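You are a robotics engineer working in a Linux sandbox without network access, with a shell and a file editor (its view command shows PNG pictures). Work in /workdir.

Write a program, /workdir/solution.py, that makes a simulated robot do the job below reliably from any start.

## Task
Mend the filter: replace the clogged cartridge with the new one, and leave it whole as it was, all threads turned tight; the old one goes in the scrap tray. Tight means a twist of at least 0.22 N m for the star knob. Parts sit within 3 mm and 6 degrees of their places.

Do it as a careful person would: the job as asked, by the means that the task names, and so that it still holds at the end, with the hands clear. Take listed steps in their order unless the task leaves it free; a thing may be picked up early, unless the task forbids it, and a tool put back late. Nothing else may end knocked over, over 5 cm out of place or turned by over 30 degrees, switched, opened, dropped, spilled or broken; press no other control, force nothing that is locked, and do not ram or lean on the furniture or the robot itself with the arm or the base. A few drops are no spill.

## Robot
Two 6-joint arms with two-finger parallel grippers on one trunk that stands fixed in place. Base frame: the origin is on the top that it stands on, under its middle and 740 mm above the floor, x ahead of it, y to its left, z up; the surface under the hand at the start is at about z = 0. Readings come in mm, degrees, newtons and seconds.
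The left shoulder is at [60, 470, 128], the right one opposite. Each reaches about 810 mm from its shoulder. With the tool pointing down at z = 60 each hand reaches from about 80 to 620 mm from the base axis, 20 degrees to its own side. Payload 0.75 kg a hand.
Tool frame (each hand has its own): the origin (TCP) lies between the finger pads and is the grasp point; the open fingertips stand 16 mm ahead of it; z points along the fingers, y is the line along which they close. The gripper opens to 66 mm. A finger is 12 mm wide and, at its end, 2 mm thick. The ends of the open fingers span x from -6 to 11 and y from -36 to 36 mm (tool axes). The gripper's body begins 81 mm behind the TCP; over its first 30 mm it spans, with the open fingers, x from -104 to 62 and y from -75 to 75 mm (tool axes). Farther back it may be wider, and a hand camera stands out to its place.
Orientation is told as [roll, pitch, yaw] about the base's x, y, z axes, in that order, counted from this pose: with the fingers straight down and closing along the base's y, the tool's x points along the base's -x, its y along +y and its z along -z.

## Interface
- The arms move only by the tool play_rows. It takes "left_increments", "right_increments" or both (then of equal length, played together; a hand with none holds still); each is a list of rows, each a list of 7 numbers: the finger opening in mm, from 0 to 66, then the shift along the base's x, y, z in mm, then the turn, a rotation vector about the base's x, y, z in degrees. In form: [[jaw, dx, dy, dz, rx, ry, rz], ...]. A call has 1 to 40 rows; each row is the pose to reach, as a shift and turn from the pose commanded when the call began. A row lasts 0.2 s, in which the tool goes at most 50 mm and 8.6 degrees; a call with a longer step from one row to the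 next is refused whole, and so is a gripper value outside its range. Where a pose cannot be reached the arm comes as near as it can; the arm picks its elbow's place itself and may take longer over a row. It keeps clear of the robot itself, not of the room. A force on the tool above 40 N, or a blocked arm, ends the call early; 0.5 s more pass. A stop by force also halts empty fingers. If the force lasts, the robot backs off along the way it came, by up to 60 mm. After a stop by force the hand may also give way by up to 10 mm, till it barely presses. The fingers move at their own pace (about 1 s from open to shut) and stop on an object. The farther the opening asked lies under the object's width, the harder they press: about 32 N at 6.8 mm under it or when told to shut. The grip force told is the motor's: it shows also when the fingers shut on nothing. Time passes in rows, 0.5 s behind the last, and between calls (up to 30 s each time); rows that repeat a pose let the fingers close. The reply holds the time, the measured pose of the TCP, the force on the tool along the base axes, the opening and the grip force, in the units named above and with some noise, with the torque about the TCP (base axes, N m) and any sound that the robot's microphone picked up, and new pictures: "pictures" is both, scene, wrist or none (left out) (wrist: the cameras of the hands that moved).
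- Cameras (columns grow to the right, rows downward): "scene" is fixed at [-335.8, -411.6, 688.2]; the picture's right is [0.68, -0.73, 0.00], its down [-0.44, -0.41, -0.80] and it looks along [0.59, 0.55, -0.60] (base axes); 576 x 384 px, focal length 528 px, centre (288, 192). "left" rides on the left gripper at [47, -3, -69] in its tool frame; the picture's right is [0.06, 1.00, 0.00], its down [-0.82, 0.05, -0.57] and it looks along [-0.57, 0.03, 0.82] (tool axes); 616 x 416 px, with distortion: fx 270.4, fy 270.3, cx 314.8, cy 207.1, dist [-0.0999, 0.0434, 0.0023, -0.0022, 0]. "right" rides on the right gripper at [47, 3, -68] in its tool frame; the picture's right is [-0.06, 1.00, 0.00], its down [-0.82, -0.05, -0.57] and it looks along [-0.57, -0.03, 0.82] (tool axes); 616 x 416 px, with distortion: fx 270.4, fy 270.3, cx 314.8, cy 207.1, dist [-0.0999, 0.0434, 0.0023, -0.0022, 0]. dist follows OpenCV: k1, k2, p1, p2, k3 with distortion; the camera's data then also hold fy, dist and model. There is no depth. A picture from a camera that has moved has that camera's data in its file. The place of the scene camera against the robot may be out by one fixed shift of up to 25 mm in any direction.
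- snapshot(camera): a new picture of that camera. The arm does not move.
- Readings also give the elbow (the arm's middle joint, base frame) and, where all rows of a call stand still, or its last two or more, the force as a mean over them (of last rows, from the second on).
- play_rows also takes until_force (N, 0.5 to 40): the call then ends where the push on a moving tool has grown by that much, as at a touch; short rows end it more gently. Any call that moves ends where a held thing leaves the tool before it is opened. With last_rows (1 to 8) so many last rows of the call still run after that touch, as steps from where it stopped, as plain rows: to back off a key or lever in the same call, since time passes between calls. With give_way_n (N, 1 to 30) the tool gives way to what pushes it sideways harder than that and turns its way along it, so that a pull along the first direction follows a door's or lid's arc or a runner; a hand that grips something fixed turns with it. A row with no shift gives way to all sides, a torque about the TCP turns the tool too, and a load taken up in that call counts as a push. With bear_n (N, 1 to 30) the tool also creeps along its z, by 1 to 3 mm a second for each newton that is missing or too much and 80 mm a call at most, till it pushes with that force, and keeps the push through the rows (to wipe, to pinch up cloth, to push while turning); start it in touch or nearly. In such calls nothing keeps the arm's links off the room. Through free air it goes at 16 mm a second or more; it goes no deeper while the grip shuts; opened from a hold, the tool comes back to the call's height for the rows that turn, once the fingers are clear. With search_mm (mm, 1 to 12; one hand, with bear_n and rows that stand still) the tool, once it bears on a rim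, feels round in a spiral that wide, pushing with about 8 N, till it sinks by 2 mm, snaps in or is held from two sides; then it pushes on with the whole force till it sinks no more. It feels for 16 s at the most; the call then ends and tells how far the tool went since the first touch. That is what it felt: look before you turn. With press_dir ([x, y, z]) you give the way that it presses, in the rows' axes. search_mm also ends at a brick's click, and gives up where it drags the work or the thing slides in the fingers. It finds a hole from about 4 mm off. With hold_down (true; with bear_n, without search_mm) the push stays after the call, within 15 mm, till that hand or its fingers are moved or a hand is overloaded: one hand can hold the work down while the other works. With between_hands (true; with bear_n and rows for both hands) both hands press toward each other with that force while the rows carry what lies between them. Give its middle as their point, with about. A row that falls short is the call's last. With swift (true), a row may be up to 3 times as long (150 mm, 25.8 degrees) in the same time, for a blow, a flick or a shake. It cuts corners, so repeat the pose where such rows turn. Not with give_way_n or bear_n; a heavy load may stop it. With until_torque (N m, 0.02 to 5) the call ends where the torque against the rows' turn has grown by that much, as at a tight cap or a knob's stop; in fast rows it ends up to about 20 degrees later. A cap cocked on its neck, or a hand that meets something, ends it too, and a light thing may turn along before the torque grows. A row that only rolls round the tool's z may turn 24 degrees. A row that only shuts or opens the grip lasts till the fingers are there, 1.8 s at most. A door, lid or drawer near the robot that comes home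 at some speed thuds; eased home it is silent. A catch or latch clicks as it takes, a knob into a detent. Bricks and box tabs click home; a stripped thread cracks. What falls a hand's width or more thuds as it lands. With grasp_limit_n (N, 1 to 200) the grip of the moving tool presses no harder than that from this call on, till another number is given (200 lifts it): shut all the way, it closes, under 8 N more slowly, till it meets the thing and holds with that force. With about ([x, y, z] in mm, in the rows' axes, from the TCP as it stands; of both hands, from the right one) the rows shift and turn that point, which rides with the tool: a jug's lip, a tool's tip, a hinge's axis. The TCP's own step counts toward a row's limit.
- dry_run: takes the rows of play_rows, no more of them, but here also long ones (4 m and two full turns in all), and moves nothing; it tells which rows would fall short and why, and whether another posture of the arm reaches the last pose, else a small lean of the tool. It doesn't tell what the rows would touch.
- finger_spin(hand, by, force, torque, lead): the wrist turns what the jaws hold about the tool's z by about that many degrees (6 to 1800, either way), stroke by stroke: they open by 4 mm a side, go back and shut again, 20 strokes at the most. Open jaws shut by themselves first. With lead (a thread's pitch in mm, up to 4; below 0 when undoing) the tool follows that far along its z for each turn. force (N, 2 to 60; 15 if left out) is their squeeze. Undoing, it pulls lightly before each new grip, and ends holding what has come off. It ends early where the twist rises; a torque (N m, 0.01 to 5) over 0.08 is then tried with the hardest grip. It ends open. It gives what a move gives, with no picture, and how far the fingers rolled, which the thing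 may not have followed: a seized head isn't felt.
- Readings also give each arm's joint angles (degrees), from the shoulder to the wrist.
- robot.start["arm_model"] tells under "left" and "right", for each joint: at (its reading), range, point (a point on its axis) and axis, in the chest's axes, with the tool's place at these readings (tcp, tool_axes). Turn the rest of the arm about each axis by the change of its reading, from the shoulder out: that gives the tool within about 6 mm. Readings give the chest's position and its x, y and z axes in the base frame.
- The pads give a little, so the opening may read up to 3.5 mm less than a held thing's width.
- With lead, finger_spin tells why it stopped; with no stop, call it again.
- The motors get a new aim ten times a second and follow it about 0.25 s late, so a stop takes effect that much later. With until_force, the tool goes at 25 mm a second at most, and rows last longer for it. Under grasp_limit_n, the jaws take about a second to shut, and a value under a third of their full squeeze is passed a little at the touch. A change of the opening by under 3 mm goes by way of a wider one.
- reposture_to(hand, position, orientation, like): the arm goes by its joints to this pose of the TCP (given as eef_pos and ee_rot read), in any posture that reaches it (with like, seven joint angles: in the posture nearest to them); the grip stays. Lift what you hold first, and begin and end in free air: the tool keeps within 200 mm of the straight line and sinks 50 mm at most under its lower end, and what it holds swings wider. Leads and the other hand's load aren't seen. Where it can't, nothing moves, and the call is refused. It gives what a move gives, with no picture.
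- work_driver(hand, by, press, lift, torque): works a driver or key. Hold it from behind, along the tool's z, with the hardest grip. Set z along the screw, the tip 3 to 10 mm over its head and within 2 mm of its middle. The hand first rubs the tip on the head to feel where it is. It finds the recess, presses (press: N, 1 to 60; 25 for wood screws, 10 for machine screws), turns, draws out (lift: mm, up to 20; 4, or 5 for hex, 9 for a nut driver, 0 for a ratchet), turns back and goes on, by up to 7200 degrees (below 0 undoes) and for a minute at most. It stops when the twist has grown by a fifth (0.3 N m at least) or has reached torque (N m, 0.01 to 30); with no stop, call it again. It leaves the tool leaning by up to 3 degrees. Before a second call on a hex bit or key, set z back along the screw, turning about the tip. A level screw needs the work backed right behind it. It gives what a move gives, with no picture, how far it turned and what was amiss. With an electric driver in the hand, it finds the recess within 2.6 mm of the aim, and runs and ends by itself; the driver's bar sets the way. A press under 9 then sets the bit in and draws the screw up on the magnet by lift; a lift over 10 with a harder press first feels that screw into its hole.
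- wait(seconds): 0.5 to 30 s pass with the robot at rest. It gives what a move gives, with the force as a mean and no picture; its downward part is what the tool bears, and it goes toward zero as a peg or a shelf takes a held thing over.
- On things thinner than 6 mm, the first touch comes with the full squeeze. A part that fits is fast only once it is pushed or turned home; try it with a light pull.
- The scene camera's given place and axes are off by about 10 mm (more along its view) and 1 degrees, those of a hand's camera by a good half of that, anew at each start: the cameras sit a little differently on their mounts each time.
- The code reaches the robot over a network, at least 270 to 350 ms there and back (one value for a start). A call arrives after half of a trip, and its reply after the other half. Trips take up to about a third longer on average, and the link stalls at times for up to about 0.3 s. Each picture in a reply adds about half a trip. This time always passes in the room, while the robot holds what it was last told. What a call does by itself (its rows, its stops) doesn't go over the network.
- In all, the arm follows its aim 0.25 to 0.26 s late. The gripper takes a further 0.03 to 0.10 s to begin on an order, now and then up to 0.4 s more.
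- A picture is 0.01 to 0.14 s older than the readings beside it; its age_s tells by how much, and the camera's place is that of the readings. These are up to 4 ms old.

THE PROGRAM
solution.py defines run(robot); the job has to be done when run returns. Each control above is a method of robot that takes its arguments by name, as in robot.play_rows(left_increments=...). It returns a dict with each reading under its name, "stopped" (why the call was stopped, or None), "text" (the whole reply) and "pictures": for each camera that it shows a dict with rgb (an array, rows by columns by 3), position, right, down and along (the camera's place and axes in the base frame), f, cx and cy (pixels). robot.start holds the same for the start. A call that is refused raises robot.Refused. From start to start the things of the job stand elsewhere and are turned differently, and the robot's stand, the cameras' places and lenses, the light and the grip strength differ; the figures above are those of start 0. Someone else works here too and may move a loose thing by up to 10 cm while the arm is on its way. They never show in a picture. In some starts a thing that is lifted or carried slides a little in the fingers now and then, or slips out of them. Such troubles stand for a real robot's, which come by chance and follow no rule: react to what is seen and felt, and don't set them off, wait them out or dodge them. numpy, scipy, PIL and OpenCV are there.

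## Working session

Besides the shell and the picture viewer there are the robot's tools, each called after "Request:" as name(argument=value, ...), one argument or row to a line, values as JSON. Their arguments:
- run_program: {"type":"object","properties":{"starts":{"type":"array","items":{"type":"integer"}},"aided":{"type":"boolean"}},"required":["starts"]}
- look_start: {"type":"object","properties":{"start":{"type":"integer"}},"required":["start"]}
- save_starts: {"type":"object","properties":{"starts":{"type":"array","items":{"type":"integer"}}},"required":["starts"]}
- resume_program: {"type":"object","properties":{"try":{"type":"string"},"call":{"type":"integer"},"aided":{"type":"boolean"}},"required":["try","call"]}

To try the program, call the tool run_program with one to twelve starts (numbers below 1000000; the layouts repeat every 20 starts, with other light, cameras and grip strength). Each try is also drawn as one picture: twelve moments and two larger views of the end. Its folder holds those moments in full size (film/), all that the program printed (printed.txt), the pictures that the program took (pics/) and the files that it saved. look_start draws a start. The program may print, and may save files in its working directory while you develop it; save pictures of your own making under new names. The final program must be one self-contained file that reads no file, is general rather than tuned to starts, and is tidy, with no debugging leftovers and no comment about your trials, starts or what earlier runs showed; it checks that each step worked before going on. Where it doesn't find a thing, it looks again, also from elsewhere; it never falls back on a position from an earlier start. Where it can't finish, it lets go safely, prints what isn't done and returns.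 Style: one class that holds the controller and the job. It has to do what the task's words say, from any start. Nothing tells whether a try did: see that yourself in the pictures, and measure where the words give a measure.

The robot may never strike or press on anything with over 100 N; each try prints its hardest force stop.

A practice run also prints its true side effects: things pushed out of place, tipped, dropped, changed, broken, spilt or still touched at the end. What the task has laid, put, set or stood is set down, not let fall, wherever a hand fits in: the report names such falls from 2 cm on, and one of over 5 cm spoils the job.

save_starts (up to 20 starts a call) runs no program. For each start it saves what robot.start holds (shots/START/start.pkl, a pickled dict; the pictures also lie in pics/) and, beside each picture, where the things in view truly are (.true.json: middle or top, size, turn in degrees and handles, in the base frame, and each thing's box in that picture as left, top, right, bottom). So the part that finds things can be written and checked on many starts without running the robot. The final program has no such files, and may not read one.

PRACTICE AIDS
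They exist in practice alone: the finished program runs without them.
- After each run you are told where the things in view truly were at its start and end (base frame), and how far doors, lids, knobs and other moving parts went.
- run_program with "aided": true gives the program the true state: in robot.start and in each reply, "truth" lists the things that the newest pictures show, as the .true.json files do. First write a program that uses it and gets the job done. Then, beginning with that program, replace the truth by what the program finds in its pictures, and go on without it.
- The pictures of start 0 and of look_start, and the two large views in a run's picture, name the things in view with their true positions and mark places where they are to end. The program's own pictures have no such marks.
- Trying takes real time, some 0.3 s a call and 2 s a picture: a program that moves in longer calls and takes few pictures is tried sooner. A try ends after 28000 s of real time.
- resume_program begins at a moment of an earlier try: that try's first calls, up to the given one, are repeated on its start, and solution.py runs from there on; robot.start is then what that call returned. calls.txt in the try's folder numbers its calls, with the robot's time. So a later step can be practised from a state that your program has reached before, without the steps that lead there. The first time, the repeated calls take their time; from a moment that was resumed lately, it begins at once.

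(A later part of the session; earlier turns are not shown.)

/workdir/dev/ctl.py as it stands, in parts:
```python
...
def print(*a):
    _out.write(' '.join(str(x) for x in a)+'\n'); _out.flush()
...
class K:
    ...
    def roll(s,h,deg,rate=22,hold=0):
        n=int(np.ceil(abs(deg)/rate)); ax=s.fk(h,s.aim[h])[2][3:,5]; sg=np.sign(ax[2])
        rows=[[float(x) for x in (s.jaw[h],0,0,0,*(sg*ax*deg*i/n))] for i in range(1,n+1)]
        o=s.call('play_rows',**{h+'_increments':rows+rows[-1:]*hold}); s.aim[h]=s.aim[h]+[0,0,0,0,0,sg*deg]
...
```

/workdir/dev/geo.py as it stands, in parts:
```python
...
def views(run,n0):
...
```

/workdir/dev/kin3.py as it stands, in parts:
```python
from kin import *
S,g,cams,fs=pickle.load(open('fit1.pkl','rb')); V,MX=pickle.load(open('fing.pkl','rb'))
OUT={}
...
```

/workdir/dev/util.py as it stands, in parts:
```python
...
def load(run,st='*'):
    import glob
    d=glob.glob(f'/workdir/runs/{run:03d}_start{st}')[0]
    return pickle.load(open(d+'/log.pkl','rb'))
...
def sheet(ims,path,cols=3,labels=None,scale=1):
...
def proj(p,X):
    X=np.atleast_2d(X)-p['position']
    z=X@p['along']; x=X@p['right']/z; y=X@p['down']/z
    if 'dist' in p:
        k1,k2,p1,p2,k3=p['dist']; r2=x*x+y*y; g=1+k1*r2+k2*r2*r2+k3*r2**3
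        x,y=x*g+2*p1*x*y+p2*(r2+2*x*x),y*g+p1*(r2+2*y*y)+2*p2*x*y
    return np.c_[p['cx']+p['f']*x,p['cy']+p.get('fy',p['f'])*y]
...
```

View /tmp/a.png

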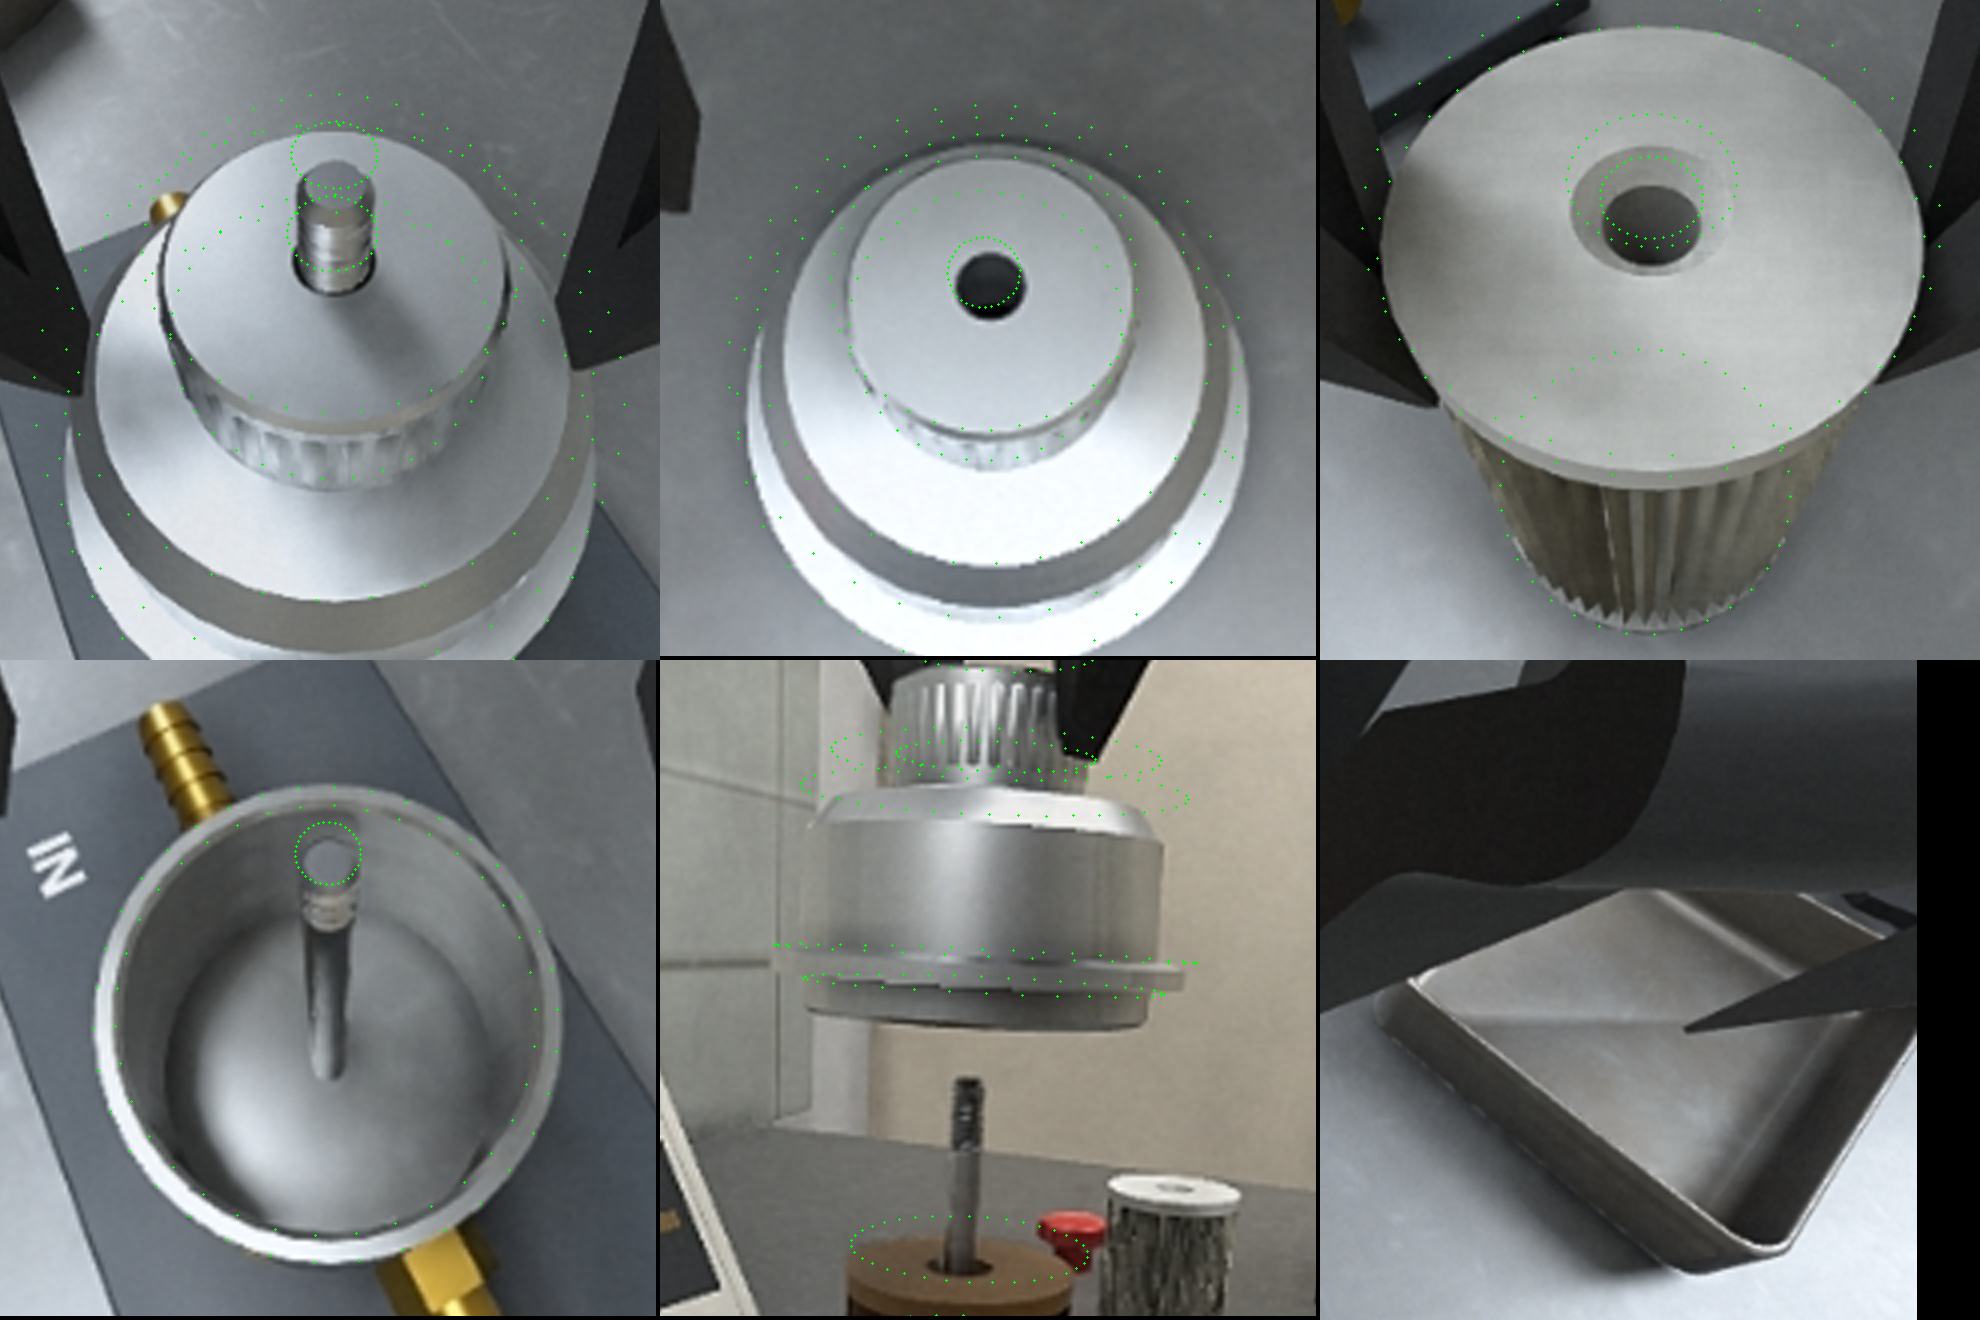

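```bash
cd /workdir/dev && cat > v0.py <<'EOF'
from types import SimpleNamespace
import cv2
import numpy as np
from scipy import ndimage
from scipy.optimize import least_squares
from scipy.spatial.transform import Rotation

LIGHT, DARK, RED, EITHER = range(4)

def frame(shift=(0, 0, 0), turn=(0, 0, 0)):
    pose = np.eye(4)
    pose[:3, :3] = cv2.Rodrigues(np.radians(np.array(turn, float)))[0]
    pose[:3, 3] = shift
    return pose

def turn_of(pose):
    return Rotation.from_matrix(pose[:3, :3]).as_rotvec(degrees=True)

def moved(pose, points):
    return points @ pose[:3, :3].T + pose[:3, 3]

def ring(radius, lobe=0, count=48):
    angle = np.arange(count) * 2 * np.pi / count
    return (radius + lobe * np.cos(6 * angle))[:, None] * np.c_[np.cos(angle), np.sin(angle)]

def oblong(length, width, spacing=7):
    corners = np.array([[1, -1], [1, 1], [-1, 1], [-1, -1], [1, -1]]) * [length / 2, width / 2]
    return np.vstack([np.linspace(a, b, int(np.abs(b - a).max() / spacing), endpoint=False)
                      for a, b in zip(corners, corners[1:])])

inv = np.linalg.inv
norm = np.linalg.norm

class V:
    @staticmethod
    def view_of(picture, camera):
        rgb = cv2.GaussianBlur(picture["rgb"].astype(np.float32), (0, 0), 0.7)
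        clear = np.zeros(rgb.shape[:2], np.uint8)
        clear[3:-3, 3:-3] = 1
        return SimpleNamespace(
            camera=camera, focal=np.array([picture["f"], picture.get("fy", picture["f"])]),
            centre=np.array([picture["cx"], picture["cy"]]), dist=picture.get("dist", np.zeros(5)),
            grey=rgb.mean(2), red=rgb[..., 0] - rgb[..., 1:].max(2), clear=clear, rgb=picture['rgb'])

    @staticmethod
    def project(view, points):
        local = moved(inv(view.camera), points)
        x, y = np.moveaxis(np.clip(local[..., :2] / np.maximum(local[..., 2:], 1), -3, 3), -1, 0)
        k1, k2, p1, p2, k3 = view.dist
        r2 = x * x + y * y
        gain = 1 + r2 * (k1 + r2 * (k2 + r2 * k3)) + 2 * (p1 * y + p2 * x)
        return np.stack([x * gain + p2 * r2, y * gain + p1 * r2], -1) * view.focal + view.centre

    @staticmethod
    def sample(image, pixels):
        return ndimage.map_coordinates(image, [pixels[..., 1], pixels[..., 0]], order=1, mode="nearest")

    @staticmethod
    def outline(shape, eye):
        rows = []
        for section, bottom, top, look in shape.walls:
            along = np.roll(section, -1, 0) - section
            middle = section + along / 2
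            facing = ((eye[:2] - middle) * along[:, ::-1]) @ [1, -1] > 0
            found = [(*point, z, *way, 0) for z, end_seen in ((bottom, eye[2] < bottom), (top, eye[2] > top))
                     for point, way in zip(middle[facing != end_seen], along[facing != end_seen])]
            found += [(*point, z, 0, 0, 1) for point in section[facing != np.roll(facing, 1)]
                      for z in np.arange(bottom + 8, top - 8, 6)]
            points, ways = np.hsplit(np.array(found), 2)
            outward = (np.cross(ways, points - eye) * (points - [0, 0, (bottom + top) / 2])).sum(1)
            rows.append(np.c_[points, ways * (np.sign(outward) / norm(ways, axis=1))[:, None], np.full(len(found), look), np.full(len(found), len(rows))])
        rows = np.vstack(rows)
        for radius, bottom, top in shape.solids:
            flat, ray = rows[:, :2], eye - rows[:, :3]
            enter, leave = np.sort((np.array([[bottom], [top]]) - rows[:, 2]) / ray[:, 2], axis=0)
            nearest = np.clip(-(flat * ray[:, :2]).sum(1) / (ray[:, :2] ** 2).sum(1), np.maximum(enter, 0), leave)
            rows = rows[(leave <= 0) | (norm(flat + nearest[:, None] * ray[:, :2], axis=1) > radius)]
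        return rows

    def expect(self, view, shape, pose):
        rows = shape.edges if hasattr(shape, "edges") else self.outline(shape, (inv(pose) @ view.camera)[:3, 3])
        pixels = self.project(view, moved(pose, rows[:, :3]))
        way = self.project(view, moved(pose, rows[:, :3] + 0.05 * rows[:, 3:6])) - pixels
        normals = way[:, ::-1] * [1, -1] / (norm(way, axis=1)[:, None] + 1e-9)
        return rows, pixels, normals

    def match(self, view, shape, pose, reach):
        rows, pixels, normals = self.expect(view, shape, pose)
        seen = self.sample(view.clear, pixels) > 0
        rows, pixels, normals = rows[seen], pixels[seen], normals[seen]
        steps = np.arange(-reach - 1, reach + 1.1, 0.5)
        line = pixels[:, None] + normals[:, None] * steps[:, None]
        look = rows[:, 6:7]
        profile = np.where(look == RED, self.sample(view.red, line) / 3, self.sample(view.grey, line))
        fall = profile[:, :-2] - profile[:, 2:]
        fall = np.select([look == DARK, look == EITHER], [-fall, np.abs(fall)], fall)
        before, here, after = fall[:, :-2], fall[:, 1:-1], fall[:, 2:]
        steps = steps[2:-2]
        merit = here * ((here >= before) & (here >= after) & (here > 2)) / (1 + 2 * (steps / reach) ** 2)
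        offset = steps + 0.25 * (before - after) / np.minimum(before - 2 * here + after, -1e-6)
        offset = offset[np.arange(len(rows)), merit.argmax(1)]
        hit = merit.max(1) > 0
        return rows[hit], (pixels + normals * offset[:, None])[hit], normals[hit], len(rows)

    def fit(self, view, shape, guess, slack, reaches=(6, 3, 2), pivot=(0, 0, 0)):
        def posed(change):
            return guess @ frame(pivot + change[:3] * slack[:3], change[3:] * slack[3:]) @ frame(-np.array(pivot))
        def misses(change):
            return ((self.project(view, moved(posed(change), rows[:, :3])) - targets) * normals).sum(1)
        change = np.zeros(6)
        for reach in reaches:
            rows, targets, normals, count = self.match(view, shape, posed(change), reach)
            for _ in range(4):
                miss = misses(change)
                slope = np.array([misses(change + step) - miss for step in np.eye(6) / 1000]) * 1000
                weighted = slope / (1 + (4 * miss / reach) ** 2) * (2 / reach) ** 2
                change -= np.linalg.solve(weighted @ slope.T + np.eye(6), weighted @ miss + change)
        good = np.abs(misses(change)) < 1
        return SimpleNamespace(pose=posed(change), share=good.sum() / max(count, 1), count=count, good=int(good.sum()), rows=rows, targets=targets, normals=normals, miss=misses(change))
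EOF
cat > bundle.py <<'EOF'
from v0 import *
from util import load,pics,sheet
import pickle, geo, fit0
np.set_printoptions(precision=2,suppress=True,linewidth=200)
v=V()
def cam4(p):
    T=np.eye(4); T[:3,:3]=np.c_[p['right'],p['down'],p['along']]; T[:3,3]=p['position']; return T
G=dict(p0=4.5,p1=11.5,kr=19.75,kl=1.82,k0=159.2,k1=169.8, hr=4.7,tr=19.5,tz=141,ar=34,az=118,br=39,bz=112,fr=44,fz=84,  ro=42,rz=82,ri=38,riz=81, cr=27,c0=107,c1=112,ir=5,iz=109)
def shape(g,kind):
    g=SimpleNamespace(**g)
    W=[(oblong(130,220),g.p0,g.p1,DARK)]; S=[(41,12,80)]
    if kind in('knob','cover'):
        W+=[(ring(g.ar),g.az,g.az,EITHER),(ring(g.br),g.bz,g.bz,EITHER),(ring(g.fr),g.fz,g.fz,LIGHT)]; S+=[(37.5,80,111),(33,111,117),(19,117,140)]
    if kind=='knob': W+=[(ring(g.kr,g.kl,72),g.k0,g.k1,RED)]; S+=[(17,158,170)]
    if kind=='cover': W+=[(ring(g.hr,0,16),142,142,DARK),(ring(g.tr),g.tz,g.tz,LIGHT)]
    if kind in('open','cart'): W+=[(ring(g.ro),g.rz,g.rz,LIGHT),(ring(g.ri),g.riz,g.riz,DARK)]; S=[(37,12,76),(41,12,60)]
    if kind=='cart': W+=[(ring(g.cr),g.c0,112,LIGHT)]; S+=[(26,22,106)]
    if kind=='onlycart': W=[(ring(g.cr),g.c0,112,LIGHT),(ring(g.ir,0,16),g.iz,g.iz,DARK)]; S=[]
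    return SimpleNamespace(walls=W,solids=S)
D=[]
S,g,cams,fs=pickle.load(open('fit1.pkl','rb'))
for s in S[::2]:
    if s['n'][0]>35 and s['n'][1]>25: D.append(['knob',v.view_of(s['p'],cam4(fit0.moved(s['p'],s['x1'],s['piv']))),frame([*s['c'],-4])])
W={**geo.views(7,0),**geo.views(8,93),**geo.views(9,215)}
for k,kind,c in [(71,'cover',(241,-51,0)),(78,'cover',(241,-51,0)),(81,'cover',(241,-51,0)),(285,'cover',(241,-51,0)),(72,'cover',(241,-51,0)),(141,'open',(241,-51,0)),(214,'cart',(241,-51,0)),(159,'open',(241,-51,0)),(215,'cart',(241,-51,0)),(144,'onlycart',(225,-269,-22)),(149,'onlycart',(225,-269,-22))]:
    D.append([kind,v.view_of(W[k],cam4(W[k])),frame(np.array(c)-[0,0,3])])
sl=np.array([3,3,3,.5,.5,.5])
for d in D: d[2]=v.fit(d[1],shape(G,d[0]),d[2],sl,(5,3,2),(0,0,120)).pose
keys=list(G); G0=np.array(list(G.values()))
for it,R in enumerate([4,4,3,3,2,2,2,2]):
    H=np.eye(len(keys))*.1; b=(np.array(list(G.values()))-G0)*.1; stats={}
    for d in D:
        kind,view,pose=d; f=v.fit(view,shape(G,kind),pose,sl*3,(R,),(0,0,120)); d[2]=pose=f.pose
        eye=(inv(pose)@view.camera)[:3,3]; base=v.outline(shape(G,kind),eye)
        res=lambda X,P:((v.project(view,moved(P,X))-f.targets)*f.normals).sum(1)
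        Jg=[]
        for k in keys:
            o=v.outline(shape({**G,k:G[k]+1e-4},kind),eye); dist=norm(o[None,:,:3]-f.rows[:,None,:3],axis=2); j=dist.argmin(1)
            Jg.append((res(o[j,:3],pose)-f.miss)*1e4*(dist.min(1)<.01))
        Jg=np.array(Jg); Jp=np.array([(res(f.rows[:,:3],pose@frame(e[:3],e[3:]))-f.miss)*1e4 for e in np.eye(6)*1e-4])
        w=1/(1+(4*f.miss/R)**2)*(1 if kind=='knob' else 5)
        A=inv(Jp*w@Jp.T+np.eye(6)*1e-3); B=Jg*w@Jp.T
        H+=Jg*w@Jg.T-B@A@B.T; b+=Jg*w@f.miss-B@A@(Jp*w@f.miss)
        for i in set(f.rows[:,7]): stats.setdefault((kind,int(i)),[]).extend(np.abs(f.miss[f.rows[:,7]==i]))
    i=keys.index('cr'); H[i,i]+=1e4; b[i]+=1e4*(G['cr']-27)
    G=dict(zip(keys,np.array(list(G.values()))-np.linalg.solve(H,b)))
    if it%2: print({k:round(float(x),2) for k,x in G.items()})
print({k:(len(x),round(float(np.median(x)),2),round(float((np.array(x)<1).mean()),2)) for k,x in stats.items()})
ims=[]
for kind,view,pose in D[:48:7][:7]+D[-11:]:
    f=v.fit(view,shape(G,kind),pose,sl,(2,),(0,0,120)); im=cv2.resize(view.rgb,None,fx=1.5,fy=1.5,interpolation=cv2.INTER_CUBIC)
    for t,m in zip(f.targets,f.miss): cv2.circle(im,tuple(np.round((t+.5)*1.5-.5).astype(int)),1,(0,255,0) if abs(m)<1 else (255,0,255),-1)
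    u=(v.project(view,moved(pose,np.array([0,0,110.])))*1.5).astype(int); im=np.pad(im,((160,160),(160,160),(0,0)))
    ims.append(im[max(u[1],0):max(u[1],0)+320,u[0]:u[0]+320][::-1,::-1]); print(kind,pose[:3,3],turn_of(pose))
sheet(ims,'/tmp/a.png',6)
EOF
time python bundle.py
```

```text
{'p0': 3.78, 'p1': 11.93, 'kr': 19.7, 'kl': 1.88, 'k0': 159.04, 'k1': 169.93, 'hr': 4.87, 'tr': 19.04, 'tz': 140.88, 'ar': 32.18, 'az': 118.52, 'br': 37.98, 'bz': 112.74, 'fr': 44.02, 'fz': 87.28, 'ro': 42.58, 'rz': 83.83, 'ri': 39.01, 'riz': 83.26, 'cr': 27.0, 'c0': 106.5, 'c1': 112.0, 'ir': 5.21, 'iz': 108.7}
{'p0': 4.26, 'p1': 12.38, 'kr': 19.68, 'kl': 1.88, 'k0': 159.69, 'k1': 170.65, 'hr': 4.9, 'tr': 18.97, 'tz': 141.3, 'ar': 32.02, 'az': 119.02, 'br': 37.2, 'bz': 113.23, 'fr': 44.08, 'fz': 88.99, 'ro': 42.64, 'rz': 84.2, 'ri': 39.3, 'riz': 83.99, 'cr': 27.0, 'c0': 106.67, 'c1': 112.0, 'ir': 5.21, 'iz': 108.78}
{'p0': 4.89, 'p1': 12.38, 'kr': 19.69, 'kl': 1.88, 'k0': 159.73, 'k1': 170.64, 'hr': 4.88, 'tr': 18.93, 'tz': 141.56, 'ar': 32.0, 'az': 119.04, 'br': 36.93, 'bz': 113.06, 'fr': 44.07, 'fz': 89.09, 'ro': 42.61, 'rz': 84.35, 'ri': 39.36, 'riz': 84.39, 'cr': 27.0, 'c0': 106.86, 'c1': 112.0, 'ir': 5.2, 'iz': 108.84}
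{'p0': 5.14, 'p1': 12.38, 'kr': 19.7, 'kl': 1.88, 'k0': 159.7, 'k1': 170.61, 'hr': 4.87, 'tr': 18.92, 'tz': 141.68, 'ar': 32.0, 'az': 119.0, 'br': 36.89, 'bz': 112.95, 'fr': 44.07, 'fz': 89.03, 'ro': 42.59, 'rz': 84.39, 'ri': 39.36, 'riz': 84.48, 'cr': 27.0, 'c0': 106.92, 'c1': 112.0, 'ir': 5.2, 'iz': 108.85}
{('knob', 0): (4632, 0.12, 0.98), ('knob', 1): (2271, 0.16, 0.96), ('knob', 2): (2229, 0.25, 0.87), ('knob', 3): (1953, 0.13, 0.99), ('knob', 4): (4412, 0.25, 0.93), ('cover', 0): (249, 0.1, 0.98), ('cover', 1): (194, 0.11, 0.98), ('cover', 2): (171, 0.16, 0.94), ('cover', 3): (136, 0.15, 0.95), ('cover', 4): (62, 0.28, 0.87), ('cover', 5): (213, 0.24, 0.86), ('open', 0): (111, 0.11, 1.0), ('open', 1): (95, 0.11, 1.0), ('open', 2): (94, 0.2, 0.7), ('cart', 0): (112, 0.1, 1.0), ('cart', 1): (84, 0.15, 0.99), ('cart', 2): (83, 0.12, 0.86), ('cart', 3): (95, 0.3, 0.73), ('onlycart', 0): (95, 0.11, 0.95), ('onlycart', 1): (32, 0.09, 1.0)}
knob [240.16 -53.48  -5.74] [-1.03 -0.01 -0.1 ]
knob [239.93 -49.79  -5.61] [ 0.03 -0.   -0.02]
knob [189.88   0.01  -5.11] [-0.01  0.01  0.08]
knob [189.93  -0.01  -5.32] [-0.1   0.1   0.01]
knob [240.12 -49.93  -5.47] [0.23 0.23 0.12]
knob [139.96 -50.08  -5.51] [ 0.04  0.02 -0.  ]
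knob [139.97 -50.02  -5.33] [ 0.01 -0.    0.  ]
cover [241.92 -50.96  -5.68] [-0.11 -0.29  0.21]
cover [241.84 -50.15  -5.68] [-0.   -0.35  0.06]
cover [241.76 -49.14  -5.34] [ 0.33 -0.79  0.02]
cover [242.   -51.09  -5.61] [ 0.02 -0.19  0.21]
cover [244.42 -53.69  -6.53] [ 0.12 -0.23  0.32]
open [242.16 -51.11  -5.33] [-0.23 -0.35  0.14]
cart [241.87 -50.73  -5.54] [ 0.04 -0.3   0.14]
open [245.56 -56.46  -6.09] [ 0.23 -0.02  0.31]
cart [245.35 -55.82  -5.79] [ 0.19 -0.14  0.36]
onlycart [ 224.99 -270.    -27.19] [-0.73  0.1   0.  ]
onlycart [ 225.13 -268.8   -27.48] [-0.38 -0.22  0.  ]
real	1m14.570s
user	1m10.837s
sys	0m0.489s
```

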